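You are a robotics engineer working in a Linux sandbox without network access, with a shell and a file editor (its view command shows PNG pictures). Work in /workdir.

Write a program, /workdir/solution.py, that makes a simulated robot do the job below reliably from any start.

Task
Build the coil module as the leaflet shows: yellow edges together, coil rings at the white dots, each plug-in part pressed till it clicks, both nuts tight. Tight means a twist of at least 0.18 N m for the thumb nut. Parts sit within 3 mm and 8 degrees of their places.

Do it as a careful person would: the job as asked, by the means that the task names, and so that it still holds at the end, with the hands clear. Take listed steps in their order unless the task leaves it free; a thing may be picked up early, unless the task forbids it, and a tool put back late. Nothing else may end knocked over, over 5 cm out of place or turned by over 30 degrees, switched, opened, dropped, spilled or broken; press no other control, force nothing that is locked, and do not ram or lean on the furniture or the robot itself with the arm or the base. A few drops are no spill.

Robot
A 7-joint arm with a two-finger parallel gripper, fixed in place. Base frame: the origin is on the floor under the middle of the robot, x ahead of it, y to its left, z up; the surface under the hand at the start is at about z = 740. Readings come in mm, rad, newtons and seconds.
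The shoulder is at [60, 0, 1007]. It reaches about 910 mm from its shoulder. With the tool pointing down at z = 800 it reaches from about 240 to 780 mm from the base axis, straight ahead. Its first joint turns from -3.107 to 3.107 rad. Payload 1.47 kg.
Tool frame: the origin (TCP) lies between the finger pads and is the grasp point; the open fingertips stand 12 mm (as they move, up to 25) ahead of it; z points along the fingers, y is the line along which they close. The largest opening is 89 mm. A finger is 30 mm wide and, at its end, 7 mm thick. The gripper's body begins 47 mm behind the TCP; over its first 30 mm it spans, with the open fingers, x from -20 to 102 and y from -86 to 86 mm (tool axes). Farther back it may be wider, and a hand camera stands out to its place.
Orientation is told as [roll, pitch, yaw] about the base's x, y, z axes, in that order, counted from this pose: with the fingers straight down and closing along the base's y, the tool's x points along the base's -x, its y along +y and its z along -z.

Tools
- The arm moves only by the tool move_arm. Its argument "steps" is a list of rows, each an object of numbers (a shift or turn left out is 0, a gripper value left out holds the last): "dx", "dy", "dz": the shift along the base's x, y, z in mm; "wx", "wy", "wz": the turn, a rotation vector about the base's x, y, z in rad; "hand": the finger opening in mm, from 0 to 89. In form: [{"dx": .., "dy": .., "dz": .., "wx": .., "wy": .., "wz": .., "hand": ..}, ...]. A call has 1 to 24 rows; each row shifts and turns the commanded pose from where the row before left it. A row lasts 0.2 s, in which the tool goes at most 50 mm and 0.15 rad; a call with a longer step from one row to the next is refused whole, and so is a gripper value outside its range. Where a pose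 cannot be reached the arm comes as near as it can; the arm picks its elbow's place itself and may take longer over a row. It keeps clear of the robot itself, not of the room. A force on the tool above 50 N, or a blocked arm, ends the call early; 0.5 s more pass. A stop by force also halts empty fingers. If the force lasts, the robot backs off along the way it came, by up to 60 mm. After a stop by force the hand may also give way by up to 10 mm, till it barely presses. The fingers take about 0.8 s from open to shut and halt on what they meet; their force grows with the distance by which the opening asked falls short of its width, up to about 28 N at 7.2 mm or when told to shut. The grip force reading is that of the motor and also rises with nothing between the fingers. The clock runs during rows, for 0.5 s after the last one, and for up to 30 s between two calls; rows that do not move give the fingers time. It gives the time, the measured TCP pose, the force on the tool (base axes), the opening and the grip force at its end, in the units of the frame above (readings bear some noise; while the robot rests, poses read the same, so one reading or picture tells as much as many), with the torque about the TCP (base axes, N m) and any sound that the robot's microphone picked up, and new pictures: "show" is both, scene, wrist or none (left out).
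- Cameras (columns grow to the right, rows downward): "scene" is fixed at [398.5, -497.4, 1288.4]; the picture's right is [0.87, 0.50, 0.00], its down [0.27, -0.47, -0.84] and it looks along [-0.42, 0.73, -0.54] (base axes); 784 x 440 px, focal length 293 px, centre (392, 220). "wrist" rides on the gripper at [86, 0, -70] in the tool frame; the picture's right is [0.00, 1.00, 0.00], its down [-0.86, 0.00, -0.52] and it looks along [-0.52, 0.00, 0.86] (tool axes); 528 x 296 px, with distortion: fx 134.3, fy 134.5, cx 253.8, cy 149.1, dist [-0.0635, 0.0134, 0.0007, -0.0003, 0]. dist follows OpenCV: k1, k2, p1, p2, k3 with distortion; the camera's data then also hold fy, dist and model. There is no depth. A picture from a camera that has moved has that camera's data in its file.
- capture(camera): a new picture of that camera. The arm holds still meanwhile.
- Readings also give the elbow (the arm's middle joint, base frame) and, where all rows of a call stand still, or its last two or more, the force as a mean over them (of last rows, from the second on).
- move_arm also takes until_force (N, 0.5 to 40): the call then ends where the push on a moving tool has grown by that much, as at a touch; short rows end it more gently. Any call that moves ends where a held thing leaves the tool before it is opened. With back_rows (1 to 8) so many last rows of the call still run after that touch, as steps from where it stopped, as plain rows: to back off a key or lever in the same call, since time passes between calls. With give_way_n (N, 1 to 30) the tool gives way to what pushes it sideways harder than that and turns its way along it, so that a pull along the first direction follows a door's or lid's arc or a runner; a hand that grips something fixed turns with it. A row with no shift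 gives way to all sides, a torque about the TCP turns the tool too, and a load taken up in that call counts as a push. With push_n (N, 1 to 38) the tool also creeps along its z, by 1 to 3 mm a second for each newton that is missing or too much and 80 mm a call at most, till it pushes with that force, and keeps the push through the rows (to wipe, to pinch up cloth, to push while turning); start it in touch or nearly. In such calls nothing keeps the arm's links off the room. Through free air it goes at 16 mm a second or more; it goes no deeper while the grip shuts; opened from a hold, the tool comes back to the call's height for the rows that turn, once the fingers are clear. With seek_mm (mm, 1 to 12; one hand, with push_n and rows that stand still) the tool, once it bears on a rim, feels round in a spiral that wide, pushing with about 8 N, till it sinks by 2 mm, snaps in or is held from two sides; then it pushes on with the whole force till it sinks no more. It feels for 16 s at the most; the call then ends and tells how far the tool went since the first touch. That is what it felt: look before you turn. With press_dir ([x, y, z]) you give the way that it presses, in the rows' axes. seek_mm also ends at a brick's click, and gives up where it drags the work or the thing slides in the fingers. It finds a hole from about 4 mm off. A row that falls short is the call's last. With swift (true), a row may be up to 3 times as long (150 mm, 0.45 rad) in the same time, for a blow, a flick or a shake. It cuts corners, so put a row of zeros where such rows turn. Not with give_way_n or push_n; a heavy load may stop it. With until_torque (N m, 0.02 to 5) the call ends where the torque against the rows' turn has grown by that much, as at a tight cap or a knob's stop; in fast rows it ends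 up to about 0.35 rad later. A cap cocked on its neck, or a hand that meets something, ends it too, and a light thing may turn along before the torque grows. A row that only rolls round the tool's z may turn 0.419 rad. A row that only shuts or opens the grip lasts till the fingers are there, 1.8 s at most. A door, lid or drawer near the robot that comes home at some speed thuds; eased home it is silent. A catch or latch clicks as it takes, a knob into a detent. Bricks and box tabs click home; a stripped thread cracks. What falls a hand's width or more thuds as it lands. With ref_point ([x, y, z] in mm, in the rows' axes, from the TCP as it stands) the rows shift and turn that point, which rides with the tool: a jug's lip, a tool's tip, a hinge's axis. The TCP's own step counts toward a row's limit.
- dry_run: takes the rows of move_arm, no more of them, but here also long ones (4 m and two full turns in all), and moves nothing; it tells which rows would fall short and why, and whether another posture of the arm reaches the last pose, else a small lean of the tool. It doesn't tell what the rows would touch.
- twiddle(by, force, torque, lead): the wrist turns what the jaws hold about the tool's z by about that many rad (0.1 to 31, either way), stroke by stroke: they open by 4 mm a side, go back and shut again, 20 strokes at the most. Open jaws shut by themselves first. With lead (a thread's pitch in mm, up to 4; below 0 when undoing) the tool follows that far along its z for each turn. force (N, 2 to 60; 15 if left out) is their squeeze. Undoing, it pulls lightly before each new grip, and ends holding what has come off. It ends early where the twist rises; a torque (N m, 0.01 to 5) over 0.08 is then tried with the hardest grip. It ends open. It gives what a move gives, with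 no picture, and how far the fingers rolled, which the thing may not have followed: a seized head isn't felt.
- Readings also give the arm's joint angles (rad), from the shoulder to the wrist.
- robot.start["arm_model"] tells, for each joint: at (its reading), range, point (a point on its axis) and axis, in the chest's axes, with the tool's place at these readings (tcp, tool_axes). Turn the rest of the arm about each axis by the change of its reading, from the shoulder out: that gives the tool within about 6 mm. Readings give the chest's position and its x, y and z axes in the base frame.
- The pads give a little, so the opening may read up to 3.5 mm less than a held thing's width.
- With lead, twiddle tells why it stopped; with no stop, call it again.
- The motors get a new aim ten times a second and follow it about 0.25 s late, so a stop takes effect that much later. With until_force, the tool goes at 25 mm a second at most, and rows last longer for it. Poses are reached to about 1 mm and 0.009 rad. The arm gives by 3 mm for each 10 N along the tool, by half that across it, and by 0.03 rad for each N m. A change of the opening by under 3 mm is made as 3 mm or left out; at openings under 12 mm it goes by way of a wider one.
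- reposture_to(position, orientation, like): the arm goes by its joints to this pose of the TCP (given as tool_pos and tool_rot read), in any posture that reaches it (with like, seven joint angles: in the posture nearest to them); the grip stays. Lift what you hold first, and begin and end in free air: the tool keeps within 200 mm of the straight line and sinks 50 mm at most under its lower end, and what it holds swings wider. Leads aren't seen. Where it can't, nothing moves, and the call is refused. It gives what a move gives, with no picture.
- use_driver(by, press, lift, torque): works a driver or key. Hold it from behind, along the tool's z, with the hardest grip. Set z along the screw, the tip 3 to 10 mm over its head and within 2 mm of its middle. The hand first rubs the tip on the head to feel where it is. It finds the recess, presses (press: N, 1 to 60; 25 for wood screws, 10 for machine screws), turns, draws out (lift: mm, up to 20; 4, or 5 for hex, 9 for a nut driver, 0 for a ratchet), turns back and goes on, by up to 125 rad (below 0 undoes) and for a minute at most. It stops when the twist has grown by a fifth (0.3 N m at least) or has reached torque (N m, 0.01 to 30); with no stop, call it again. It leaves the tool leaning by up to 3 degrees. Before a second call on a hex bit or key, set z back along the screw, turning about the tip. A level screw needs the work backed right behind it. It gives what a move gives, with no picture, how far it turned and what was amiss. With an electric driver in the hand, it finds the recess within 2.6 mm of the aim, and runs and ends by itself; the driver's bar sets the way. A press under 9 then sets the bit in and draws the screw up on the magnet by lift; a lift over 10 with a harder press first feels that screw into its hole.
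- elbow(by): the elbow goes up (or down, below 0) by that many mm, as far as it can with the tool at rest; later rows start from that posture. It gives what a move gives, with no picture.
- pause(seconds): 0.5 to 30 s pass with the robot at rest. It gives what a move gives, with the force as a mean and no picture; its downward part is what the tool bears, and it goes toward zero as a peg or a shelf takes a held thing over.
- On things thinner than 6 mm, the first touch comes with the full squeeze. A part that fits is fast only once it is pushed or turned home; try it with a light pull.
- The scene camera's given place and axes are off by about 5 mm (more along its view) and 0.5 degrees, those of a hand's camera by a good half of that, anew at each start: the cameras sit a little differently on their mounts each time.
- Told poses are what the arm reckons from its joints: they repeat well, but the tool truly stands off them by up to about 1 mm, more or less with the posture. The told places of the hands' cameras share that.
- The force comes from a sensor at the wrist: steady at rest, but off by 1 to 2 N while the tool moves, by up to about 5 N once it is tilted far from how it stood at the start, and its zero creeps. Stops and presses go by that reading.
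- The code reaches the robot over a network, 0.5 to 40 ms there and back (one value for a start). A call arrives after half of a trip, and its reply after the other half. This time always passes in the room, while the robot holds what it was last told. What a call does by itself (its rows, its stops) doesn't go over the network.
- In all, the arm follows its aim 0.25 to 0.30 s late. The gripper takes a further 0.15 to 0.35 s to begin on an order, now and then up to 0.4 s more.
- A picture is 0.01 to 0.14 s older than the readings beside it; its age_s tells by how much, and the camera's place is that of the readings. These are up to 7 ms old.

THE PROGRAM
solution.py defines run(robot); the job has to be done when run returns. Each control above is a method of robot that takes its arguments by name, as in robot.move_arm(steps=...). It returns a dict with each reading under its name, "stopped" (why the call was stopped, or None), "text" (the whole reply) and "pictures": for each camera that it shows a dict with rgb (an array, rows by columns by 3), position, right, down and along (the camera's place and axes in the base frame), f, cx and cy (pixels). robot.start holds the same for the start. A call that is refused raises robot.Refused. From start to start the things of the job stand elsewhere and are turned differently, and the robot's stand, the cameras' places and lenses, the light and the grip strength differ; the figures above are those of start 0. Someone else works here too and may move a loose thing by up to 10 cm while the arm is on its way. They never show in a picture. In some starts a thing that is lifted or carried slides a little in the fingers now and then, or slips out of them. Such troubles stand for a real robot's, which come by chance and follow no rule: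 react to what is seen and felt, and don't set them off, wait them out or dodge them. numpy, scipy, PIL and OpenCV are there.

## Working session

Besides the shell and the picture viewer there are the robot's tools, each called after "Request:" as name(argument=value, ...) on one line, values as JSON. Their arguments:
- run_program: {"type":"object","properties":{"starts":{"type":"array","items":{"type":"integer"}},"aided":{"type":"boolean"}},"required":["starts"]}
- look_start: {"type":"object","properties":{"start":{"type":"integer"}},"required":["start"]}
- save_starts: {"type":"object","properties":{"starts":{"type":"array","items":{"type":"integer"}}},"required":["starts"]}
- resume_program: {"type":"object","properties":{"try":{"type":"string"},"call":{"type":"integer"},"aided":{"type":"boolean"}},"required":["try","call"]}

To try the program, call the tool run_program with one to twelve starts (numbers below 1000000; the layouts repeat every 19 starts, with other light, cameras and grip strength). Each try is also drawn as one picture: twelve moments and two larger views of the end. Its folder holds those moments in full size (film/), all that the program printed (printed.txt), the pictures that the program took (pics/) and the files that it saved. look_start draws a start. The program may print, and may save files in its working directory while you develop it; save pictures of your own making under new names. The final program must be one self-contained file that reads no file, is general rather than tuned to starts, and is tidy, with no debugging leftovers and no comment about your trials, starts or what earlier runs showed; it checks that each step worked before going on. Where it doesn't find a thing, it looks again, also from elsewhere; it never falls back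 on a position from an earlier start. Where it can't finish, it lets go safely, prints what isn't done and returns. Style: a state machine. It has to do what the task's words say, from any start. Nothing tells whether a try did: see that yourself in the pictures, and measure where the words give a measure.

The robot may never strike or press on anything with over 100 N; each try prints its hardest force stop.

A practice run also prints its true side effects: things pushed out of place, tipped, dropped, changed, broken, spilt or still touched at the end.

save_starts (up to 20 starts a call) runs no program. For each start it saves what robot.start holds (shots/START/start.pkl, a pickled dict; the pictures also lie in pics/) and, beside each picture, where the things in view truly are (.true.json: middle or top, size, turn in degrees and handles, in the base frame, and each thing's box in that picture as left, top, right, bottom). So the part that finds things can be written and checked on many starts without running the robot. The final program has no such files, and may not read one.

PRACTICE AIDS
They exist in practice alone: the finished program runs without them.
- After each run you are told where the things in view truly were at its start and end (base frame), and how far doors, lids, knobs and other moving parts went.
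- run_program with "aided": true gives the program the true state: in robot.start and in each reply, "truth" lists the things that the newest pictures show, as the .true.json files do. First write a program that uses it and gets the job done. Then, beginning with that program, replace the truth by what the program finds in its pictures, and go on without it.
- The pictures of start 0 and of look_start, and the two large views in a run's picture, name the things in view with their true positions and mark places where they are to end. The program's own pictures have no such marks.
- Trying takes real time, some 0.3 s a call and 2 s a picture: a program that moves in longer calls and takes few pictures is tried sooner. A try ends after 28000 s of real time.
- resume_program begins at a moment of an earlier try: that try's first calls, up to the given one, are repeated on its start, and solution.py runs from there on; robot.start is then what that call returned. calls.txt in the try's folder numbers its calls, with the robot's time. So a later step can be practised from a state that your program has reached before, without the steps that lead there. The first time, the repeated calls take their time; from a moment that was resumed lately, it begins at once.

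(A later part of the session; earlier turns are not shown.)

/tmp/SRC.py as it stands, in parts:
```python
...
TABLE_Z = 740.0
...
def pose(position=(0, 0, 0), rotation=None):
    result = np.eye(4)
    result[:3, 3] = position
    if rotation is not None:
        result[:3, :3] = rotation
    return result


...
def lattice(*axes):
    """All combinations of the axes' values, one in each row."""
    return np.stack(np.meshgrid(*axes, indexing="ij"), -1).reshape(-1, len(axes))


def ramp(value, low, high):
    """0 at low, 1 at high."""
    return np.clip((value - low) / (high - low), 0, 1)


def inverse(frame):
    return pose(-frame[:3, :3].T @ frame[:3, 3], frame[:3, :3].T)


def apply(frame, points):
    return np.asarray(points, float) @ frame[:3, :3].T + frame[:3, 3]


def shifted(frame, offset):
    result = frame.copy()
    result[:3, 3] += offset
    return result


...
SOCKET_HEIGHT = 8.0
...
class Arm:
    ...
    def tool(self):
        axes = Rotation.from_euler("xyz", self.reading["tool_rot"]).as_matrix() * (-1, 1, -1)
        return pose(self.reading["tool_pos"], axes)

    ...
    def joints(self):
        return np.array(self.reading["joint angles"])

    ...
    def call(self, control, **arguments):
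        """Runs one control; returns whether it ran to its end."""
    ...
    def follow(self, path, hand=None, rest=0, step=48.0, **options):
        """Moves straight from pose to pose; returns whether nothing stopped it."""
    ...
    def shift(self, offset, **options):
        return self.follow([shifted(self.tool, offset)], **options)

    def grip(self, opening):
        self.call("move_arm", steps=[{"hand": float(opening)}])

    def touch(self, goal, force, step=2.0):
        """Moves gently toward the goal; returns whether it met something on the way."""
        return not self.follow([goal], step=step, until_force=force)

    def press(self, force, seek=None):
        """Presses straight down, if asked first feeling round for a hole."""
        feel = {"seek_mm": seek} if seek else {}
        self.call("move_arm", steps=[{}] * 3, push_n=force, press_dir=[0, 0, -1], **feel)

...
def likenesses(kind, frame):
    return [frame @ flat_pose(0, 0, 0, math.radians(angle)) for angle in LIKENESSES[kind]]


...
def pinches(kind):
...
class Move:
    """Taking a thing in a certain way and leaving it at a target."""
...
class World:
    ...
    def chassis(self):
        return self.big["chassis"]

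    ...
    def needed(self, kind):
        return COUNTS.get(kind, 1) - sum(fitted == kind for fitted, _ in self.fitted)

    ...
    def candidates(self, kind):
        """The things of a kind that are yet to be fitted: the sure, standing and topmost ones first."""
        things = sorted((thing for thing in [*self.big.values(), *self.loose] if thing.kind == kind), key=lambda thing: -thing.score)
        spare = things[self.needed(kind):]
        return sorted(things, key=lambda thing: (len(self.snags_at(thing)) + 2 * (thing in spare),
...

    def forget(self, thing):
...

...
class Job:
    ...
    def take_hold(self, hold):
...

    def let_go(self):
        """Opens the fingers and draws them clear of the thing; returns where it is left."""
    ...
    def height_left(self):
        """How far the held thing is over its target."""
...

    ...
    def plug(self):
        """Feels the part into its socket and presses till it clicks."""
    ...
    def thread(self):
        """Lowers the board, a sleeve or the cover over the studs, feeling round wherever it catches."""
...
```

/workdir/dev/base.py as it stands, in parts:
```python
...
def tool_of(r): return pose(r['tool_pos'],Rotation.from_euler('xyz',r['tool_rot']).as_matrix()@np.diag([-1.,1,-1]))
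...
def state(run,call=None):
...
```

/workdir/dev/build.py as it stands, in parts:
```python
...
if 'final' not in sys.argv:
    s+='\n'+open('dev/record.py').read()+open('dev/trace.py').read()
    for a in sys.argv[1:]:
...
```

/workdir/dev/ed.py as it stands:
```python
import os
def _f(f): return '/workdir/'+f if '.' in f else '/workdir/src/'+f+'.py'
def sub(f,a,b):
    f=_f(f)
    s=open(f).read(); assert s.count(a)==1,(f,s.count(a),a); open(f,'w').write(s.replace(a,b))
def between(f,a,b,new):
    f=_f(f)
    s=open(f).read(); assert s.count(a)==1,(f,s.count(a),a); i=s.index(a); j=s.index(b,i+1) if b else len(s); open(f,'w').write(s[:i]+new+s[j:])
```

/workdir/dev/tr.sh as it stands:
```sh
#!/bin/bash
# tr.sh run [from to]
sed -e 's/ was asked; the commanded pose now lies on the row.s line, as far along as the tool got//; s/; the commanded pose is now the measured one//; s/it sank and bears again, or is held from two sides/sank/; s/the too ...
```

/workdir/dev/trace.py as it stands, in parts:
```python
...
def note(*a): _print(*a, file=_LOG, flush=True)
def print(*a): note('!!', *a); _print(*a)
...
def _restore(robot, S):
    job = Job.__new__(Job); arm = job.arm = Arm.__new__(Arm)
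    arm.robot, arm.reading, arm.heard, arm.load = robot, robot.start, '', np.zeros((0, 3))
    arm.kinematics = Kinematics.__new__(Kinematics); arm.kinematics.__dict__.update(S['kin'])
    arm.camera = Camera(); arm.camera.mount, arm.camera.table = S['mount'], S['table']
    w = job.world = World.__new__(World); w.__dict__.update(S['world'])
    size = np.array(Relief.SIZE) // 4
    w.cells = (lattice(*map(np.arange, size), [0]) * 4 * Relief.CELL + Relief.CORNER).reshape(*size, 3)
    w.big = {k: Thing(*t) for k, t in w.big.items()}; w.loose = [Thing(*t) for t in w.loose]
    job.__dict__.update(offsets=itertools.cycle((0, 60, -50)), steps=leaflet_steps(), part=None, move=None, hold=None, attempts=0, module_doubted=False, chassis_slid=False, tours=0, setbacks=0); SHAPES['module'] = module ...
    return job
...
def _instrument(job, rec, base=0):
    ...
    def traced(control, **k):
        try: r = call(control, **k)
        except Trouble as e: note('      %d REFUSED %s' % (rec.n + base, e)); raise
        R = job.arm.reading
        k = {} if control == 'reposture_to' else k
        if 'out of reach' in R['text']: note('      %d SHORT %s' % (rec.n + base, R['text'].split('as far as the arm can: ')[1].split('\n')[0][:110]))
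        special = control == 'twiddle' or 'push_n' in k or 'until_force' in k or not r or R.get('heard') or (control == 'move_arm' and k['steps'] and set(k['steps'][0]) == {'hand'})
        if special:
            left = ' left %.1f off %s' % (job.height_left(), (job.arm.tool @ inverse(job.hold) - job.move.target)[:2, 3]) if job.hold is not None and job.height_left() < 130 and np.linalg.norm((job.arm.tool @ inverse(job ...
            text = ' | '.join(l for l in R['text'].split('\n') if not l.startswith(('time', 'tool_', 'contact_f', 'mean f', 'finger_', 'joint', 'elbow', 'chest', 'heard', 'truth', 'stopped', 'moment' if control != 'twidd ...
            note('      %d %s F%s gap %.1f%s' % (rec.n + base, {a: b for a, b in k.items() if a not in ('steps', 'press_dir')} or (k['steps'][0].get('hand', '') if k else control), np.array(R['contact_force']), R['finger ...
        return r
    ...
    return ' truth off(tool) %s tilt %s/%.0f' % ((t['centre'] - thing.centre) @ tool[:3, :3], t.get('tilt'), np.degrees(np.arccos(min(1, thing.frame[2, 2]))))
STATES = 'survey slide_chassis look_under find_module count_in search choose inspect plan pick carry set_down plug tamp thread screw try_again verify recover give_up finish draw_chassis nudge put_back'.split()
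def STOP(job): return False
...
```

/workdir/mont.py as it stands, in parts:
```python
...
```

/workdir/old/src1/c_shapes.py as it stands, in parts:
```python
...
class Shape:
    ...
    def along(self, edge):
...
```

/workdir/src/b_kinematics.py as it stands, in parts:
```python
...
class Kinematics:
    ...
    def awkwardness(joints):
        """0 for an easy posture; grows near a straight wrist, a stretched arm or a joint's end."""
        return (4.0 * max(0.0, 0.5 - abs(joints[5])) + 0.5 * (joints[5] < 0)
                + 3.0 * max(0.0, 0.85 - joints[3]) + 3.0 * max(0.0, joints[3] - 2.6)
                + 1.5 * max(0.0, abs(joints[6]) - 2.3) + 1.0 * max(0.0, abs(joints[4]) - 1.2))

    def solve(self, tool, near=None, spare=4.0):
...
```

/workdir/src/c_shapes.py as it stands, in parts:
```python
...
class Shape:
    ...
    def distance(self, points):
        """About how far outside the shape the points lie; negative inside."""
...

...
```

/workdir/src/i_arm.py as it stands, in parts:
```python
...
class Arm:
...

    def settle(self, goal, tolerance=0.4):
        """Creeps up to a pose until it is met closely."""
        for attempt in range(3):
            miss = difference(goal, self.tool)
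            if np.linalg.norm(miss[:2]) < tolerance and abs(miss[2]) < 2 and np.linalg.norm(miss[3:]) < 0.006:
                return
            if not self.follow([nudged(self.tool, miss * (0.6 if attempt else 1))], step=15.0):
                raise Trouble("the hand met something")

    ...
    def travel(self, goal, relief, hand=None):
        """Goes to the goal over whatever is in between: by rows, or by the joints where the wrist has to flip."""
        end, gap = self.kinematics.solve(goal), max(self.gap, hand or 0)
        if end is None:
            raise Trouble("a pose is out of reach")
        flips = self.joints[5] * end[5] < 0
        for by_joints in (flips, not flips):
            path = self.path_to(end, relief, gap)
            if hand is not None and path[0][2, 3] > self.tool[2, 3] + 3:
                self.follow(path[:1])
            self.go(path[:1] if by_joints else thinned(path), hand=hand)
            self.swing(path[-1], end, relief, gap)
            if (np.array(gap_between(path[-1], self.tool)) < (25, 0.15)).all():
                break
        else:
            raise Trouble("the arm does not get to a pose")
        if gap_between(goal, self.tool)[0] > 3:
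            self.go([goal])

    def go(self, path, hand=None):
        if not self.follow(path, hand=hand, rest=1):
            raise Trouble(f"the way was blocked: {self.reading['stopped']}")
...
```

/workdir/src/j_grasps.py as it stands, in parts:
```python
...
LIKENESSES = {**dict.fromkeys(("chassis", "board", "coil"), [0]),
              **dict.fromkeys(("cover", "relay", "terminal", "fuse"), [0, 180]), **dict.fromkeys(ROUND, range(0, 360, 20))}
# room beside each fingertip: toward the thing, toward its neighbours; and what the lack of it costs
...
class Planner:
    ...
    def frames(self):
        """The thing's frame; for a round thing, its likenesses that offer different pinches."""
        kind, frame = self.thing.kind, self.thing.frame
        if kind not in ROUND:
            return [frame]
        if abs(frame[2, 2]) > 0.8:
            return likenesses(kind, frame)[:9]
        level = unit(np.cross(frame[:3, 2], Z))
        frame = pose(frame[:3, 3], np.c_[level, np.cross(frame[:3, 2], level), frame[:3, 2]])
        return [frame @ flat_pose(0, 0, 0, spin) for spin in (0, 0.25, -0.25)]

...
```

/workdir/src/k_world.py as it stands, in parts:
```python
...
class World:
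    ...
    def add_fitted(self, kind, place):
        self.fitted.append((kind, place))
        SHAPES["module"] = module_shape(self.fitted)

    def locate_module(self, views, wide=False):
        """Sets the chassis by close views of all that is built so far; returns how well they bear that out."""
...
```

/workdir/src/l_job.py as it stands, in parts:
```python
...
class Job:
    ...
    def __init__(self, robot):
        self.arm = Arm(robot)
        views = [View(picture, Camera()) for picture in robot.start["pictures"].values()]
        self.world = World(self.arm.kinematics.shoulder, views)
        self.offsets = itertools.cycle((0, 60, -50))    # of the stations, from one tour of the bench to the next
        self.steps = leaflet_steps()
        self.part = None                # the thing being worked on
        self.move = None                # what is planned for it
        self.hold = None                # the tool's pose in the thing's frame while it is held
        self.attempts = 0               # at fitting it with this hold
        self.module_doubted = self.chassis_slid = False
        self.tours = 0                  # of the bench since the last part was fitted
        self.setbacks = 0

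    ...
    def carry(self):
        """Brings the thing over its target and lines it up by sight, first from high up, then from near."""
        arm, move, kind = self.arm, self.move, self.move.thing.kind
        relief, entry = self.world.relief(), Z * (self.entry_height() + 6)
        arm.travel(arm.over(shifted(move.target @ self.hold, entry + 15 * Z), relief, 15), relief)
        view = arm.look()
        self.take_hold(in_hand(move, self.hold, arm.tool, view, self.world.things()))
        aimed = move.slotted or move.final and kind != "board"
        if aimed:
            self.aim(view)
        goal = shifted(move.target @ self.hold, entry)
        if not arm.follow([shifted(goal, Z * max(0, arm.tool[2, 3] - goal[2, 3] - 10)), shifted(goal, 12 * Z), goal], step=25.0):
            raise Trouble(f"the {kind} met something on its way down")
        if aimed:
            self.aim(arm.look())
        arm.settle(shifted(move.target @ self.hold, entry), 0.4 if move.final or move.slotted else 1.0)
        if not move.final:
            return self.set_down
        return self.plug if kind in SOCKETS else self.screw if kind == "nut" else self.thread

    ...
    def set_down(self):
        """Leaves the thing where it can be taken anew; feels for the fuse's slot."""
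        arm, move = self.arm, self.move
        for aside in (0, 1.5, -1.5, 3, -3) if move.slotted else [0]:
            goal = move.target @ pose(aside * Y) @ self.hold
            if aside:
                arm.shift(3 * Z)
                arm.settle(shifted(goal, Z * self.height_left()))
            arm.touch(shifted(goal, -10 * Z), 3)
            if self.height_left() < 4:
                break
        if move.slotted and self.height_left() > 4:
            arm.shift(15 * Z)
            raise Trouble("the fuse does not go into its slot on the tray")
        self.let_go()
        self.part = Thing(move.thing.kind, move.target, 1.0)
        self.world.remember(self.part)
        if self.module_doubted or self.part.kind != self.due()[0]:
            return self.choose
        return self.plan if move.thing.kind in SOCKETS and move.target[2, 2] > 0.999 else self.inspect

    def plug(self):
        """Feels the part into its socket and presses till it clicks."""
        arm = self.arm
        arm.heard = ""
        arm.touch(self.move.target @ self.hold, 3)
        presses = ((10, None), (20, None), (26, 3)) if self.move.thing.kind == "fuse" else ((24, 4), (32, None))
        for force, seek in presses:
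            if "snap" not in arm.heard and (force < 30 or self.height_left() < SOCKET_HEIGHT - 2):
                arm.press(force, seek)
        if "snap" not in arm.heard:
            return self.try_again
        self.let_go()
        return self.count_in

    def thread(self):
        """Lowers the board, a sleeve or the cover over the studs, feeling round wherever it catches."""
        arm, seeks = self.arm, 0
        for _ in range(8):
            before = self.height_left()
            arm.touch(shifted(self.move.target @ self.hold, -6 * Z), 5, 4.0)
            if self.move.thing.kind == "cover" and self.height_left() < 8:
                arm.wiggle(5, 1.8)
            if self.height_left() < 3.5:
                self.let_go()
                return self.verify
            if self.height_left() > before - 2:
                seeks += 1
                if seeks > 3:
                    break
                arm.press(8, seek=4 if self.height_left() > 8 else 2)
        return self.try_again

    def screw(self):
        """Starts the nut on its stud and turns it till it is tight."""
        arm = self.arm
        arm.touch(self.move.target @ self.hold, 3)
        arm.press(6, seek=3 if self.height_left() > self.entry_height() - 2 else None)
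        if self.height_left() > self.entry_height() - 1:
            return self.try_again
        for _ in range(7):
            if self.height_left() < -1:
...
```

```bash
cd /workdir; cp -r src old/src_024; cd dev; cat > e.py <<'EOF'
from ed import *
sub('j_grasps','range(0, 360, 20))}','range(0, 360, 18))}')
sub('j_grasps','return likenesses(kind, frame)[:9]','return likenesses(kind, frame)[:10]')
sub('b_kinematics','''        """0 for an easy posture; grows near a straight wrist, a stretched arm or a joint's end."""
''','''        """0 for an easy posture; grows near a straight wrist, a stretched arm, a joint's end or the robot's body."""
''')
sub('b_kinematics','''                + 1.5 * max(0.0, abs(joints[6]) - 2.3) + 1.0 * max(0.0, abs(joints[4]) - 1.2))''',
'''                + 1.5 * max(0.0, abs(joints[6]) - 2.3) + 1.0 * max(0.0, abs(joints[4]) - 1.2)
                + 10.0 * max(0.0, joints[3] - 2.45) * ramp(abs(joints[0]), 1.5, 1.7))''')
sub('i_arm','''    def settle(self, goal''','''    def weigh(self):
        """The force on the resting tool."""
        self.call("move_arm", steps=[{}] * 2)
        return np.array(self.reading["mean force"])

    def ease(self, unloaded):
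        """Gives way until nothing pushes on the tool any more."""
        for _ in range(8):
            load = self.weigh() - unloaded
            if np.linalg.norm(load) < 2:
                return
            self.shift(load * (0.15, 0.15, 0.3))

    def settle(self, goal''')
sub('l_job','''        self.attempts = 0               # at fitting it with this hold
''','''        self.attempts = 0               # at fitting it with this hold
        self.unloaded = None            # the force reading with the part hanging free
''')
between('l_job','''        for aside in (0, 1.5, -1.5, 3, -3)''','''            arm.touch(shifted(goal, -10''','''        asides = sorted(lattice(*[(0, 1.5, -1.5, 3, -3)] * 2, [0]), key=np.linalg.norm)
        for aside in asides[:21 if move.slotted else 1]:
            goal = move.target @ pose(aside) @ self.hold
            if aside.any():
                arm.shift(3 * Z)
                arm.settle(shifted(goal, Z * self.height_left()))
''')
between('l_job','''    def plug(self):''','''    def thread(self):''','''    def plug(self):
        """Feels the part into its socket and presses till it clicks."""
        arm = self.arm
        arm.heard, self.unloaded = "", arm.weigh()
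        arm.touch(self.move.target @ self.hold, 3)
        return self.press_home(((10, None), (20, None), (26, 3)) if self.move.thing.kind == "fuse" else ((24, 4), (32, None)))

    def press_home(self, presses):
        """Presses with each force in turn, feeling round as far as given, until the click is heard."""
        arm = self.arm
        for force, seek in presses:
            if "snap" not in arm.heard and (force < 30 or self.height_left() < SOCKET_HEIGHT - 2):
                arm.press(force, seek)
        if "snap" not in arm.heard:
            return self.draw_out
        self.let_go()
        return self.count_in

    def draw_out(self):
        """Draws out a part that has not clicked, unless it sticks so that the board would come along."""
        arm = self.arm
        arm.ease(self.unloaded)
        height = self.height_left()
        for _ in range(3):
            arm.shift(4 * Z)
            if (self.unloaded - arm.weigh())[2] > 0.7:
                arm.shift(Z * (height - self.height_left()))
                return self.press_anew
        return self.try_again

    def press_anew(self):
        """Grips a part that sticks half way anew, from straight over its place, and presses again."""
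        arm, move = self.arm, self.move
        self.attempts += 1
        if self.attempts > 4:
            self.let_go()
            return self.give_up
        arm.grip(move.release)
        arm.follow([shifted(move.target @ self.hold, Z * max(2, self.height_left()))], step=3.0)
        arm.grip(0)
        return self.press_home(((20, None), (34, None)))

''')
sub('dev/trace.py','set_down plug tamp','set_down plug draw_out press_anew tamp')
sub('dev/trace.py','attempts=0,','attempts=0, unloaded=None,')
sub('k_world','''        self.fitted.append((kind, place))
''','''        self.fitted.append((kind, place))
        self.loose = [thing for thing in self.loose
                      if self.needed(thing.kind) or self.chassis.distance((thing.centre * (1, 1, 0) + Z * (TABLE_Z + 5))[None]) > 0]
''')
EOF
python e.py; cd ..; grep -n "def distance" -A8 src/c_shapes.py; cat src/h_relief.py; cat dev/fake.py | head -80
```

```text
64:    def distance(self, points):
65-        """About how far outside the shape the points lie; negative inside."""
66-        outsides = (part @ self.planes[:, :3].T + self.planes[:, 3] for part in np.array_split(points, len(points) // 2000 + 1))
67-        return np.concatenate([np.maximum.reduceat(outside, self.first_planes, axis=1).min(1) for outside in outsides])
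68-
69-    def hides(self, points, eye, pieces=None):
70-        """Which of the points the shape, or its first pieces, hide from the eye (all in its frame)."""
71-        outside = points @ self.planes[:, :3].T + self.planes[:, 3] + 0.12
72-        rate = (eye - points) @ self.planes[:, :3].T
# ---------------------------------------------------------------- room to move

BENCH_DEPTH = 640.0


def disc(radius):
    return cv2.getStructuringElement(cv2.MORPH_ELLIPSE, (2 * round(radius) + 1,) * 2)


class Relief:
    """How high everything stands over the table, as a map along the bench."""

    CELL, SIZE, CORNER = 1.5, (1120, 880), (-840, -560, 0)

    def __init__(self, bench, things, clutter=None):
        self.back = inverse(bench @ pose(self.CORNER))
        self.map = np.zeros(self.SIZE, np.float32) if clutter is None else clutter.copy()
        self._widened = {}
        for thing in things:
            for hull in thing.shape.hulls:
                self._raise(self.back @ thing.frame, hull)

    def _raise(self, frame, hull):
        corners = apply(frame, hull.points)[:, :2] / self.CELL
        low = np.clip(np.floor(corners.min(0) - 0.5), 0, self.SIZE).astype(int)
        high = np.clip(np.ceil(corners.max(0) + 1.5), 0, self.SIZE).astype(int)
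        cells = lattice(*map(np.arange, low, high)) * self.CELL
        normals = hull.equations[:, :3] @ frame[:3, :3].T
        offsets = hull.equations[:, 3] - normals @ frame[:3, 3] - 0.5 * self.CELL * np.hypot(*normals[:, :2].T)
        upward = normals[:, 2] > 1e-4
        levels = -(cells @ normals[:, :2].T + offsets) / np.where(upward, normals[:, 2], np.minimum(normals[:, 2], -1e-4))
        top = np.minimum(levels[:, upward].min(1), apply(frame, hull.points)[:, 2].max())
        patch = self.map[low[0]:high[0], low[1]:high[1]]
        patch[:] = np.maximum(patch, (top * (top >= levels[:, ~upward].max(1))).reshape(patch.shape))

    def heights(self, points, margin):
        """The greatest height within the margin round each point."""
        step = 1 if margin < 8 else 4
        if margin not in self._widened:
            coarse = cv2.dilate(self.map, np.ones((step, step)))[::step, ::step]
            self._widened[margin] = cv2.dilate(coarse, disc(margin / self.CELL / step))
        widened = self._widened[margin]
        cells = (points @ self.back[:2, :3].T + self.back[:2, 3]) / (self.CELL * step) + 0.5
        return widened[tuple(np.clip(cells[..., k], 0, widened.shape[k] - 1).astype(int) for k in (0, 1))]

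    def shortfall(self, tools, points, margin, headroom):
        """How far each of the tool poses must rise for its points to be clear; negative if they are."""
        placed = points @ tools[..., :3, :3].swapaxes(-1, -2) + tools[..., None, :3, 3]
        heights = self.heights(placed, margin)
        heights = np.where(heights > 0, heights, -1.3)      # the fingertips may graze the table
        return (heights + TABLE_Z + headroom - placed[..., 2]).max(-1, initial=-np.inf)

    def arm_shortfall(self, links):
        elbow, wrist = links[1][:3, 3], links[2][:3, 3]
        flange = apply(links[-1], np.outer((-185, -225, -265), Z))
        points = np.r_[flange, np.linspace(elbow, wrist, 8), [(wrist + flange[-1]) / 2]]
        return self.shortfall(np.eye(4), points, 45, 58.0)
class Fake:
    """kinematic stand-in"""
    class Refused(Exception): pass
    def __init__(s,st):
        s.start=st;s.kin=Kinematics(st);s.tool=tool_of(st);s.q=np.array(st['joint angles']);s.gap=89;s.t=0;s.path=[]
    def r(s): return dict(stopped=None,time=s.t,tool_pos=s.tool[:3,3].tolist(),tool_rot=Rotation.from_matrix(s.tool[:3,:3]*(-1,1,-1)).as_euler('xyz').tolist(),finger_gap=s.gap,**{'joint angles':s.q})
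    def move_arm(s,steps,**k):
        for w in steps:
            d=np.array([w.get(k,0) for k in ROW_KEYS]);assert np.linalg.norm(d[:3])<=50 and np.linalg.norm(d[3:])<=.15
            s.tool=nudged(s.tool,d);s.gap=w.get('hand',s.gap);q=s.kin.solve(s.tool,near=s.q,spare=0);s.t+=.2;s.path.append(s.tool)
            if q is None: print('short',s.tool[:3,3])
            else: s.q=q
        return s.r()
    def reposture_to(s,position,orientation,like): s.q=np.array(like);print('repost');return s.r()
    def capture(s,camera): return {'pictures':s.start['pictures']}
```

```bash
cd /workdir/dev; export OMP_NUM_THREADS=1; cat logs.py | head -30; cat > x.py <<'EOF'
from base import *
kin,cam,w=state('024_start29',561)
L=load('runs/024_start29/log.pkl')
print(type(L),len(L))
EOF
python x.py; cat record.py
```

```text
import pickle
def load(fn):
    out=[]
    with open(fn,'rb') as f:
        while True:
            try: out.append(pickle.load(f))
            except EOFError: break
    return out
<class 'list'> 1116


# ======== development only
import pickle as _pickle, time as _time, traceback as _tb
class Recorder:
    def __init__(s, robot, fn='log.pkl'):
        s._r = robot; s.start = robot.start; s.Refused = robot.Refused; s._f = open(fn, 'wb'); s.n = 0; s.truth = None
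        _pickle.dump(('start', {}, dict(robot.start)), s._f)
    def __getattr__(s, name):
        f = getattr(s._r, name)
        def call(**k):
            s.n += 1
            try:
                r = f(**k)
            except s.Refused as e:
                _pickle.dump((name, k, ('refused', str(e))), s._f); s._f.flush(); raise
            _pickle.dump((name, k, dict(r)), s._f); s._f.flush(); s.truth = r.get('truth') or s.truth
            return r
        return call
```

```bash
cd /workdir/dev; export OMP_NUM_THREADS=1; cat > x.py <<'EOF'
from base import *
kin,cam,w=state('024_start29',561)
L=load('runs/024_start29/log.pkl')
for i in (603,604,605,606): print(i,L[i][0],{k:v for k,v in L[i][1].items() if k!='steps'},L[i][2]['tool_pos'],L[i][2]['contact_force'],L[i][2]['text'][-200:].replace('\n','|'))
for k,f in w.fitted: print(k,f[:3,3])
T=tool_of(L[604][2]); print(apply(inverse(w.chassis.frame),T[:3,3]))
print(T.round(5).tolist())
EOF
python x.py; sed -n 604,608p ../runs/024_start29/calls.txt | cut -c1-150
```

```text
603 move_arm {} [378.1, 505.2, 826.8] [1.5, 0.6, -0.1] 3, -0.988]|elbow: [193.1, 158.0, 1221.0]|joints allow a turn about the tool's z of: [4.712, -2.443]|chest position: [-0.1, -0.2, 1007.1]|chest axes: [[1.0, 0.0, 0.0], [0.0, 1.0, 0.0], [0.0, 0.0, 1.0]]
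604 move_arm {'until_force': 3} [377.6, 505.5, 821.4] [0.9, 1.2, 0.7] [[1.0, 0.0, 0.0], [0.0, 1.0, 0.0], [0.0, 0.0, 1.0]]|stopped in row 6: the force on the tool changed by as much as was asked; the commanded pose now lies on the row's line, as far along as the tool got
605 move_arm {'push_n': 24, 'press_dir': [0, 0, -1], 'seek_mm': 4} [377.8, 509.0, 816.0] [-0.3, 3.3, 3.5] about the tool's z of: [4.538, -2.443]|the tool went since the first touch: [0.0, 3.6, -4.6]|chest position: [-0.2, -0.2, 1007.1]|chest axes: [[1.0, 0.0, 0.0001], [0.0, 1.0, 0.0], [-0.0001, 0.0, 1.0]]
606 move_arm {'push_n': 32, 'press_dir': [0, 0, -1]} [377.2, 509.8, 812.7] [-5.6, -4.2, 24.7] ow: [197.1, 164.0, 1214.0]|joints allow a turn about the tool's z of: [4.538, -2.443]|chest position: [-0.5, -0.7, 1007.1]|chest axes: [[1.0, 0.0, 0.0005], [0.0, 1.0, 0.0005], [-0.0005, -0.0005, 1.0]]
board [ 0.  0. 19.]
coil [ 80. -51.  21.]
coil [ 80. -17.  21.]
coil [80. 17. 21.]
coil [-80. -51.  21.]
coil [-80. -17.  21.]
coil [-80.  51.  21.]
coil [80. 51. 21.]
coil [-80.  17.  21.]
capacitor [33.   1.2 21. ]
[-33.98   1.89  81.88]
[[-0.50787, 0.86139, 0.00863, 377.6], [0.86127, 0.50794, -0.01464, 505.5], [-0.017, 0.0, -0.99986, 821.4], [0.0, 0.0, 0.0, 1.0]]
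604 1189.9 s move_arm
605 1207.1 s move_arm
606 1208.2 s move_arm
607 1209.4 s move_arm
608 1210.9 s move_arm
```

```bash
cd /workdir; cat > dev/t606.py <<'EOF'
def SETUP(job):
    T = np.array([[-0.50787, 0.86139, 0.00863, 377.6], [0.86127, 0.50794, -0.01464, 505.5], [-0.017, 0.0, -0.99986, 821.4], [0.0, 0.0, 0.0, 1.0]])
    w = job.world
    w.chassis.frame = shifted(w.chassis.frame, (0.4, 0.3, 0))
    target = w.chassis.frame @ pose((-33, 1.2, 21))
    job.hold = inverse(shifted(target, (-0.3, 0.7, 9.2))) @ T
    cap = w.candidates('capacitor')[0]; w.forget(cap)
    job.part = cap
    job.move = Move(cap, pinches('capacitor')[0], job.hold, 30, target, 26, 0, True)
    job.take_hold(job.hold)
    job.unloaded = np.array([1.5, 0.6, -0.1])
    choose = job.choose
    def once():
        job.choose = choose
        return job.draw_out
    job.choose = once
    weigh = job.arm.weigh
    def spied():
        r = weigh(); note('      weigh', r - job.unloaded, 'left %.1f' % job.height_left() if job.hold is not None else ''); return r
    job.arm.weigh = spied
def STOP(job): return len(job.world.fitted) >= 12
EOF
python dev/build.py resume=024_start29:561 t606.py "RESUME=(606,RESUME[1])"
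```

```text
(no output)
```

Request:
resume_program(try="024_start29", call=606, aided=true)

```text
start 29: the program ran to its end; ended at 1405 s after 115 calls; force stops 0; side effects: none; picture: runs/025_start29/film.png
truly, at the start (base frame, mm): module chassis middle [398.0, 479.0, 796.0], turned -49.0 degrees; circuit board middle [99.0, 761.0, 776.0], turned -39.0 degrees; spacer sleeve middle [190.0, 426.0, 788.0], turned -37.0 degrees; spacer sleeve middle [334.0, 319.0, 788.0], turned -37.0 degrees; guard cover middle [748.0, 380.0, 771.0], turned 51.0 degrees; plug-in coil middle [-24.0, 638.0, 783.0], turned -45.0 degrees; plug-in coil middle [-37.0, 552.0, 747.0], turned -44.0 degrees; plug-in coil middle [42.0, 500.0, 747.0], turned 28.0 degrees; plug-in coil middle [102.0, 447.0, 750.0], turned -15.0 degrees; plug-in coil middle [10.0, 672.0, 783.0], turned -45.0 degrees; plug-in coil middle [54.0, 628.0, 783.0], turned -45.0 degrees; plug-in coil middle [79.0, 566.0, 783.0], turned 156.0 degrees; plug-in coil middle [142.0, 540.0, 783.0], turned -45.0 degrees; capacitor middle [383.0, 130.0, 749.0], turned 40.0 degrees; capacitor middle [454.0, 69.0, 749.0], turned -108.0 degrees; relay middle [361.0, 206.0, 753.0], turned -26.0 degrees
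truly, at the end (base frame, mm): module chassis middle [398.0, 479.0, 796.0], turned -49.0 degrees; circuit board middle [399.0, 479.0, 776.0], turned -49.0 degrees; spacer sleeve middle [190.0, 426.0, 788.0], turned -37.0 degrees; spacer sleeve middle [334.0, 319.0, 788.0], turned -37.0 degrees; guard cover middle [748.0, 380.0, 771.0], turned 51.0 degrees; plug-in coil middle [334.0, 529.0, 795.0], turned -49.0 degrees; plug-in coil middle [491.0, 452.0, 795.0], turned -49.0 degrees; plug-in coil middle [386.0, 574.0, 795.0], turned -50.0 degrees; plug-in coil middle [361.0, 552.0, 795.0], turned -49.0 degrees; plug-in coil middle [465.0, 430.0, 795.0], turned -50.0 degrees; plug-in coil middle [439.0, 408.0, 795.0], turned -49.0 degrees; plug-in coil middle [309.0, 507.0, 795.0], turned -50.0 degrees; plug-in coil middle [413.0, 386.0, 795.0], turned -50.0 degrees; capacitor middle [422.0, 455.0, 782.0], turned 42.0 degrees; capacitor middle [378.0, 507.0, 782.0], turned -48.0 degrees; relay middle [421.0, 533.0, 779.0], turned -49.0 degrees
```

```bash
cd /workdir; W=170 dev/tr.sh 025_start29 | grep -v "module by\|seating" | head -70
```

```text
[606 t=1208 r=0] draw_out
      weigh [-7.  -5.  24.6] left 0.3
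      weigh [-2.6  1.5 12.5] left 0.2
      weigh [-0.7  4.4  5.7] left 0.3
      weigh [-1.   3.2  5. ] left 0.3
      weigh [-0.2  2.9  2.4] left 0.3
      weigh [-0.1  2.8  1.5] left 0.3
      weigh [-0.9  2.   2.4] left 0.3
      weigh [-0.7  2.8  0.9] left 0.3
      weigh [-0.2  4.1 -4.3] left 0.7
[625 t=1224 r=38] press_anew
      626 26.0 F[ 0.7  0.6 -0.4] gap 26.4 left 0.4 off [-2.   3.1]   
      628 0.0 F[0.7 0.1 0.3] gap 18.0 left 5.5 off [1.2 0.1]   
      629 {'push_n': 20} F[-2.8 -6.1 18.2] gap 18.0 left 4.1 off [2.  1.6] snap  
      630 26.0 F[ 1.3  0.1 -0.2] gap 25.6 left 4.2 off [1.8 1.1]   
[631 t=1232 r=55] inspect
    relay 0.66 at [360.8 206.1 752.1] tilt 106 TO [ 0.2 -0.1  0.9]
    stop relay w34 o46/46 lean 22>23 c3.5 hold [ -5.6 -24.1  17. ]
      649 {'uf': 6} F[0.6 0.1 0. ] gap 46.4   
      650 0.0 F[0.5 0.2 0.2] gap 34.0   
      in_hand [-0.4 -0.  -0.5] [-0.   0.4 -0. ] TO(tool) [-0.7 -0.2  0.3] tilt 90/90
[654 t=1283 r=118] set_down
      655 {'uf': 3} F[1.6 0.4 0.3] gap 34.0 left 0.2 off [0.4 0.8]  #9: touch 
      656 46.0 F[ 1.5  0.6 -0.4] gap 46.0 left 0.2 off [0.4 0.8]   
[657 t=1288 r=123] inspect
    relay 0.67 at [552.2 339.2 746. ] tilt 90 TO [-0.2 -0.2 -0. ]
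    stop relay w29 o41/41 lean 60>30 c2.4 hold [ 0.  20.3 36.1]
      682 {'uf': 6} F[0.1 0.  0. ] gap 41.2   
      683 0.0 F[ 0.3 -0.1  0.3] gap 28.8   
      in_hand [ 0.1 -0.   1.1] [ 0.  -2.2 -0. ] TO(tool) [ 0.3  0.  -0.8] tilt 0/2
[694 t=1358 r=188] set_down
      695 {'uf': 3} F[ 0.3 -0.4  0.2] gap 28.8 left -0.4 off [0.5 0.2]  #9: touch 
      696 41.0 F[ 0.4 -0.3 -0.1] gap 40.8 left -0.3 off [0.6 0.2]   
    FIT relay w13 o25/25 lean 0>0 c0.6 hold [ 4.   0.  36.9]
      703 {'uf': 6} F[ 1.1  0.  -0.1] gap 24.8   
      704 0.0 F[ 1.   0.8 -0.2] gap 13.2   
      in_hand [-0.1 -0.  -0.7] [ 0.  1. -0.] TO(tool) [-0.7  0.5  0.4] tilt 0/1
[716 t=1392 r=229] plug
      weigh [-0.5 -0.1 -0.2] left 13.6
      718 {'uf': 3} F[ 0.7  0.5 -0.1] gap 12.8 left 10.2 off [ 0.3 -0.6]  #4: touch 
      719 {'push_n': 24, 'seek_mm': 4} F[ 0.  -0.3  1. ] gap 12.8 left 1.9 off [-1.3  0.4] snap #3: sank went [-0.8, 0.3, -6.6]
      720 25.0 F[ 0.7  0.4 -0.4] gap 24.8 left 0.8 off [-0.5  1. ]   
END 246 MB 29 s cpu 12
```

```bash
cd /workdir/dev; cat > e.py <<'EOF'
from ed import *
sub('l_job','shifted(goal, 12 * Z), goal], step=25.0)','shifted(goal, 12 * Z), goal], step=16.0)')
sub('i_arm','''            self.go([goal])

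    def go(self, path, hand=None):
        if not self.follow(path, hand=hand, rest=1):''','''            self.go([goal], step=30.0)

    def go(self, path, **options):
        if not self.follow(path, rest=1, **options):''')
EOF
python e.py; cd ..; python dev/build.py "LIMIT=30"
```

```text
(no output)
```

Request:
run_program(starts=[47,21,22,23])

```text
start 47: the program ran to its end; ended at 2536 s after 1171 calls; force stops 0; side effects: none; picture: runs/026_start47/film.png
truly, at the start (base frame, mm): module chassis middle [482.0, 458.0, 796.0], turned -47.0 degrees; circuit board middle [211.0, 776.0, 776.0], turned -45.0 degrees; spacer sleeve middle [235.0, 468.0, 788.0], turned -45.0 degrees; spacer sleeve middle [361.0, 340.0, 788.0], turned -45.0 degrees; guard cover middle [746.0, 250.0, 772.0], turned 127.0 degrees; plug-in coil middle [-15.0, 733.0, 748.0], turned -82.0 degrees; plug-in coil middle [64.0, 639.0, 783.0], turned -45.0 degrees; plug-in coil middle [105.0, 562.0, 754.0], turned -152.0 degrees; plug-in coil middle [140.0, 486.0, 747.0], turned -5.0 degrees; plug-in coil middle [74.0, 780.0, 747.0], turned 172.0 degrees; plug-in coil middle [98.0, 672.0, 783.0], turned -45.0 degrees; plug-in coil middle [142.0, 628.0, 783.0], turned -45.0 degrees; plug-in coil middle [214.0, 515.0, 747.0], turned 79.0 degrees; capacitor middle [670.0, 122.0, 749.0], turned 115.0 degrees; capacitor middle [469.0, 303.0, 749.0], turned -37.0 degrees; relay middle [517.0, 84.0, 746.0], turned 59.0 degrees
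truly, at the end (base frame, mm): module chassis middle [482.0, 458.0, 796.0], turned -47.0 degrees; circuit board middle [482.0, 458.0, 776.0], turned -47.0 degrees; spacer sleeve middle [567.0, 368.0, 799.0], turned 28.0 degrees; spacer sleeve middle [398.0, 548.0, 799.0], turned -11.0 degrees; guard cover middle [483.0, 458.0, 850.0], turned 133.0 degrees; plug-in coil middle [575.0, 436.0, 795.0], turned -47.0 degrees; plug-in coil middle [501.0, 366.0, 795.0], turned -47.0 degrees; plug-in coil middle [441.0, 529.0, 795.0], turned -46.0 degrees; plug-in coil middle [465.0, 552.0, 795.0], turned -47.0 degrees; plug-in coil middle [391.0, 482.0, 795.0], turned -47.0 degrees; plug-in coil middle [526.0, 389.0, 795.0], turned -47.0 degrees; plug-in coil middle [550.0, 413.0, 795.0], turned -47.0 degrees; plug-in coil middle [416.0, 506.0, 795.0], turned -46.0 degrees; capacitor middle [461.0, 484.0, 781.0], turned -40.0 degrees; capacitor middle [507.0, 436.0, 781.0], turned -33.0 degrees; relay middle [502.0, 513.0, 779.0], turned 134.0 degrees
pick: the coil is not between the pads as it should be
The coil module is built.

start 21: the program ran to its end; ended at 2253 s after 1013 calls; force stops 0; side effects: none; picture: runs/026_start21/film.png
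truly, at the start (base frame, mm): module chassis middle [448.0, 444.0, 796.0], turned -41.0 degrees; circuit board middle [244.0, 767.0, 774.0], turned 163.0 degrees; spacer sleeve middle [262.0, 353.0, 788.0], turned -45.0 degrees; spacer sleeve middle [389.0, 226.0, 788.0], turned -45.0 degrees; guard cover middle [802.0, 230.0, 770.0], turned 12.0 degrees; plug-in coil middle [-4.0, 548.0, 747.0], turned -169.0 degrees; plug-in coil middle [91.0, 523.0, 783.0], turned -45.0 degrees; plug-in coil middle [61.0, 450.0, 747.0], turned -29.0 degrees; plug-in coil middle [155.0, 355.0, 747.0], turned -96.0 degrees; plug-in coil middle [81.0, 601.0, 783.0], turned -45.0 degrees; plug-in coil middle [125.0, 557.0, 783.0], turned -45.0 degrees; plug-in coil middle [168.0, 513.0, 783.0], turned -45.0 degrees; plug-in coil middle [247.0, 428.0, 753.0], turned -123.0 degrees; capacitor middle [511.0, 18.0, 749.0], turned 127.0 degrees; capacitor middle [303.0, 396.0, 749.0], turned 165.0 degrees; relay middle [574.0, 78.0, 756.0], turned -144.0 degrees
truly, at the end (base frame, mm): module chassis middle [448.0, 444.0, 796.0], turned -41.0 degrees; circuit board middle [449.0, 444.0, 776.0], turned -41.0 degrees; spacer sleeve middle [542.0, 364.0, 799.0], turned 36.0 degrees; guard cover middle [448.0, 444.0, 850.0], turned -41.0 degrees; plug-in coil middle [356.0, 459.0, 795.0], turned -40.0 degrees; plug-in coil middle [377.0, 485.0, 795.0], turned -40.0 degrees; plug-in coil middle [400.0, 510.0, 795.0], turned -41.0 degrees; plug-in coil middle [422.0, 536.0, 795.0], turned -40.0 degrees; plug-in coil middle [499.0, 380.0, 795.0], turned -41.0 degrees; plug-in coil middle [521.0, 406.0, 795.0], turned -41.0 degrees; plug-in coil middle [477.0, 354.0, 795.0], turned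 -41.0 degrees; plug-in coil middle [543.0, 432.0, 795.0], turned -41.0 degrees; capacitor middle [475.0, 424.0, 781.0], turned -39.0 degrees; capacitor middle [425.0, 467.0, 782.0], turned -56.0 degrees; relay middle [502.0, 467.0, 779.0], turned -41.0 degrees; relay middle [462.0, 501.0, 779.0], turned -41.0 degrees
The coil module is built.

start 22: the program ran to its end; ended at 2294 s after 1054 calls; force stops 0; side effects: none; picture: runs/026_start22/film.png
truly, at the start (base frame, mm): module chassis middle [436.0, 444.0, 796.0], turned -50.0 degrees; circuit board middle [213.0, 719.0, 776.0], turned 134.0 degrees; spacer sleeve middle [213.0, 408.0, 788.0], turned -35.0 degrees; spacer sleeve middle [361.0, 305.0, 788.0], turned -35.0 degrees; guard cover middle [751.0, 333.0, 765.0], turned -147.0 degrees; plug-in coil middle [-65.0, 590.0, 747.0], turned 147.0 degrees; plug-in coil middle [57.0, 561.0, 783.0], turned -37.0 degrees; plug-in coil middle [106.0, 523.0, 783.0], turned -37.0 degrees; plug-in coil middle [101.0, 462.0, 748.0], turned -6.0 degrees; plug-in coil middle [37.0, 636.0, 783.0], turned -37.0 degrees; plug-in coil middle [86.0, 599.0, 783.0], turned -37.0 degrees; plug-in coil middle [135.0, 561.0, 783.0], turned -37.0 degrees; plug-in coil middle [185.0, 523.0, 783.0], turned -37.0 degrees; capacitor middle [450.0, 92.0, 749.0], turned -142.0 degrees; capacitor middle [359.0, 145.0, 749.0], turned -166.0 degrees; relay middle [252.0, 278.0, 746.0], turned -40.0 degrees
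truly, at the end (base frame, mm): module chassis middle [436.0, 444.0, 796.0], turned -50.0 degrees; circuit board middle [437.0, 444.0, 776.0], turned -50.0 degrees; spacer sleeve middle [357.0, 539.0, 799.0], turned -33.0 degrees; spacer sleeve middle [516.0, 349.0, 799.0], turned 30.0 degrees; guard cover middle [437.0, 444.0, 850.0], turned 130.0 degrees; plug-in coil middle [347.0, 474.0, 795.0], turned -50.0 degrees; plug-in coil middle [449.0, 351.0, 795.0], turned -51.0 degrees; plug-in coil middle [373.0, 496.0, 795.0], turned -50.0 degrees; plug-in coil middle [399.0, 517.0, 795.0], turned -51.0 degrees; plug-in coil middle [528.0, 416.0, 795.0], turned -51.0 degrees; plug-in coil middle [475.0, 372.0, 795.0], turned -51.0 degrees; plug-in coil middle [502.0, 394.0, 795.0], turned -50.0 degrees; capacitor middle [417.0, 471.0, 781.0], turned -122.0 degrees; capacitor middle [459.0, 420.0, 781.0], turned 176.0 degrees; relay middle [493.0, 457.0, 779.0], turned 130.0 degrees; blade fuse middle [383.0, 433.0, 776.0], turned -50.0 degrees
pick: the coil is not as it was seen
pick: the coil is not as it was seen
pick: the capacitor is not as it was seen
the capacitor is not where it was
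The coil module is built.

start 23: the program ran to its end; ended at 2313 s after 1103 calls; force stops 0; side effects: none; picture: runs/026_start23/film.png
truly, at the start (base frame, mm): module chassis middle [646.0, -44.0, 796.0], turned -87.0 degrees; circuit board middle [642.0, 284.0, 772.0], turned 179.0 degrees; spacer sleeve middle [444.0, -23.0, 788.0], turned -73.0 degrees; spacer sleeve middle [496.0, -196.0, 788.0], turned -73.0 degrees; guard cover middle [647.0, -383.0, 772.0], turned -86.0 degrees; plug-in coil middle [464.0, 397.0, 747.0], turned 166.0 degrees; plug-in coil middle [434.0, 256.0, 783.0], turned -90.0 degrees; plug-in coil middle [392.0, 190.0, 747.0], turned -17.0 degrees; plug-in coil middle [383.0, 111.0, 748.0], turned -52.0 degrees; plug-in coil middle [482.0, 318.0, 783.0], turned -90.0 degrees; plug-in coil middle [482.0, 256.0, 783.0], turned -90.0 degrees; plug-in coil middle [526.0, 156.0, 752.0], turned -92.0 degrees; plug-in coil middle [482.0, 132.0, 783.0], turned -90.0 degrees; capacitor middle [351.0, -137.0, 749.0], turned 56.0 degrees; capacitor middle [381.0, -358.0, 749.0], turned -172.0 degrees; relay middle [411.0, -519.0, 746.0], turned -34.0 degrees
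truly, at the end (base frame, mm): module chassis middle [644.0, -44.0, 796.0], turned -87.0 degrees; circuit board middle [644.0, -45.0, 776.0], turned -87.0 degrees; spacer sleeve middle [638.0, 79.0, 799.0], turned -103.0 degrees; spacer sleeve middle [649.0, -168.0, 799.0], turned 5.0 degrees; guard cover middle [644.0, -44.0, 850.0], turned -88.0 degrees; plug-in coil middle [590.0, 33.0, 795.0], turned -88.0 degrees; plug-in coil middle [597.0, -127.0, 795.0], turned -87.0 degrees; plug-in coil middle [624.0, 34.0, 795.0], turned -87.0 degrees; plug-in coil middle [693.0, 37.0, 795.0], turned -87.0 degrees; plug-in coil middle [631.0, -126.0, 795.0], turned -88.0 degrees; plug-in coil middle [665.0, -124.0, 795.0], turned -88.0 degrees; plug-in coil middle [658.0, 36.0, 795.0], turned -87.0 degrees; plug-in coil middle [699.0, -122.0, 795.0], turned -88.0 degrees; capacitor middle [644.0, -12.0, 781.0], turned -157.0 degrees; capacitor middle [647.0, -78.0, 781.0], turned -94.0 degrees; relay middle [694.0, -17.0, 779.0], turned 93.0 degrees
carry: the arm does not get to a pose
The coil module is built.
```

```bash
cd /workdir; for s in 47 21 22 23; do echo == $s; grep -c "SHORT\|REFUSED" runs/026_start$s/trace.txt; grep "draw_out\|press_anew\|try_again\|pop\|thud\|crack" runs/026_start$s/trace.txt | cut -c1-150; grep "twiddle\|'by'" runs/026_start$s/trace.txt | grep torque.asked | cut -c1-330; tail -1 runs/026_start$s/trace.txt; done; grep -n -B8 -A8 "does not get" runs/026_start23/trace.txt | cut -c1-200
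```

```text
== 47
0
      1130 {'by': 25, 'lead': 1.0, 'torque': 0.27} F[ 0.2  0.3 -0.1] gap 39.6 left -0.2 off [-1.  -2.1]  the twist at the wrist rose to the torque asked for moment: [-0.06, 0.03, 0.01] | fingers rolled: 6.318 | strokes: 5
      1167 {'by': 25, 'lead': 1.0, 'torque': 0.27} F[ 0.3  0.3 -0.1] gap 38.9 left 1.3 off [-0.2 -0.5]  the twist at the wrist rose to the torque asked for moment: [-0.06, 0.03, 0.02] | fingers rolled: 3.595 | strokes: 4
END 510 MB 416 s cpu 20
== 21
0
      975 {'by': 25, 'lead': 1.0, 'torque': 0.27} F[-0.2 -0.4 -0.1] gap 38.4 left 0.7 off [-1.8 -2. ]  the twist at the wrist rose to the torque asked for moment: [0.08, -0.05, 0.02] | fingers rolled: 4.014 | strokes: 4
      1009 {'by': 25, 'lead': 1.0, 'torque': 0.27} F[-0.6 -0.3 -0.1] gap 38.4 left 0.6 off [-0.8 -1.3]  the twist at the wrist rose to the torque asked for moment: [0.07, -0.11, 0.02] | fingers rolled: 5.376 | strokes: 4
END 492 MB 313 s cpu 20
== 22
0
      1017 {'by': 25, 'lead': 1.0, 'torque': 0.27} F[-0.5  0.3 -0.3] gap 38.4 left 1.4 off [-2. -0.]  the twist at the wrist rose to the torque asked for moment: [-0.05, -0.08, 0.0] | fingers rolled: 4.049 | strokes: 4
      1050 {'by': 25, 'lead': 1.0, 'torque': 0.27} F[-0.1  0.5 -0.6] gap 38.4 left -0.5 off [-2.3  0.6]  the twist at the wrist rose to the torque asked for moment: [-0.08, -0.02, 0.01] | fingers rolled: 5.393 | strokes: 4
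END 502 MB 333 s cpu 20
== 23
4
[477 t=894 r=1290] draw_out
[498 t=912 r=1325] try_again
[510 t=940 r=1396] draw_out
[523 t=951 r=1418] try_again
      1064 {'by': 25, 'lead': 1.0, 'torque': 0.27} F[-0.2 -0.2  0.8] gap 38.5 left 0.6 off [0.6 1. ]  the twist at the wrist rose to the torque asked for moment: [-0.02, -0.02, 0.03] | fingers rolled: 3.595 | strokes: 4
      1099 {'by': 25, 'lead': 1.0, 'torque': 0.27} F[-0.7 -0.5  1. ] gap 38.5 left -0.3 off [-3.3 -0.6]  the twist at the wrist rose to the torque asked for moment: [0.02, -0.12, 0.04] | fingers rolled: 3.194 | strokes: 4
END 502 MB 328 s cpu 20
334-[760 t=1383 r=1974] pick
335-      771 {'until_force': 6} F[-0.1 -0.6  0.8] gap 43.2   
336-      772 0.0 F[-0.1 -0.6  0.9] gap 30.8   
337-[773 t=1406 r=1995] carry
338-      777 REFUSED reposture_to was refused: it found no way there; nothing moved
339-      778 REFUSED reposture_to was refused: it found no way there; nothing moved
340-      782 REFUSED reposture_to was refused: it found no way there; nothing moved
341-      783 REFUSED reposture_to was refused: it found no way there; nothing moved
342:!! carry: the arm does not get to a pose
343-[783 t=1417 r=2014] recover
344-[783 t=1417 r=2014] carry
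345-      in_hand [-0.2 -0.   0.2] [-0.  -1.1 -0. ]
346-[793 t=1431 r=2033] set_down
347-      794 {'until_force': 3} F[-0.2 -0.4  1.8] gap 30.8 left 0.1 off [0.  0.1]  #9: touch was asked; the commanded pose now lies on the row's line, as far along as the tool got 
348-      795 43.0 F[-0.4 -0.7  1.1] gap 42.8 left 0.1 off [0.  0.1]   
349-[796 t=1435 r=2038] inspect
350-    terminal 0.52 at [ 381.3 -253.6  746.8] tilt 91 
```

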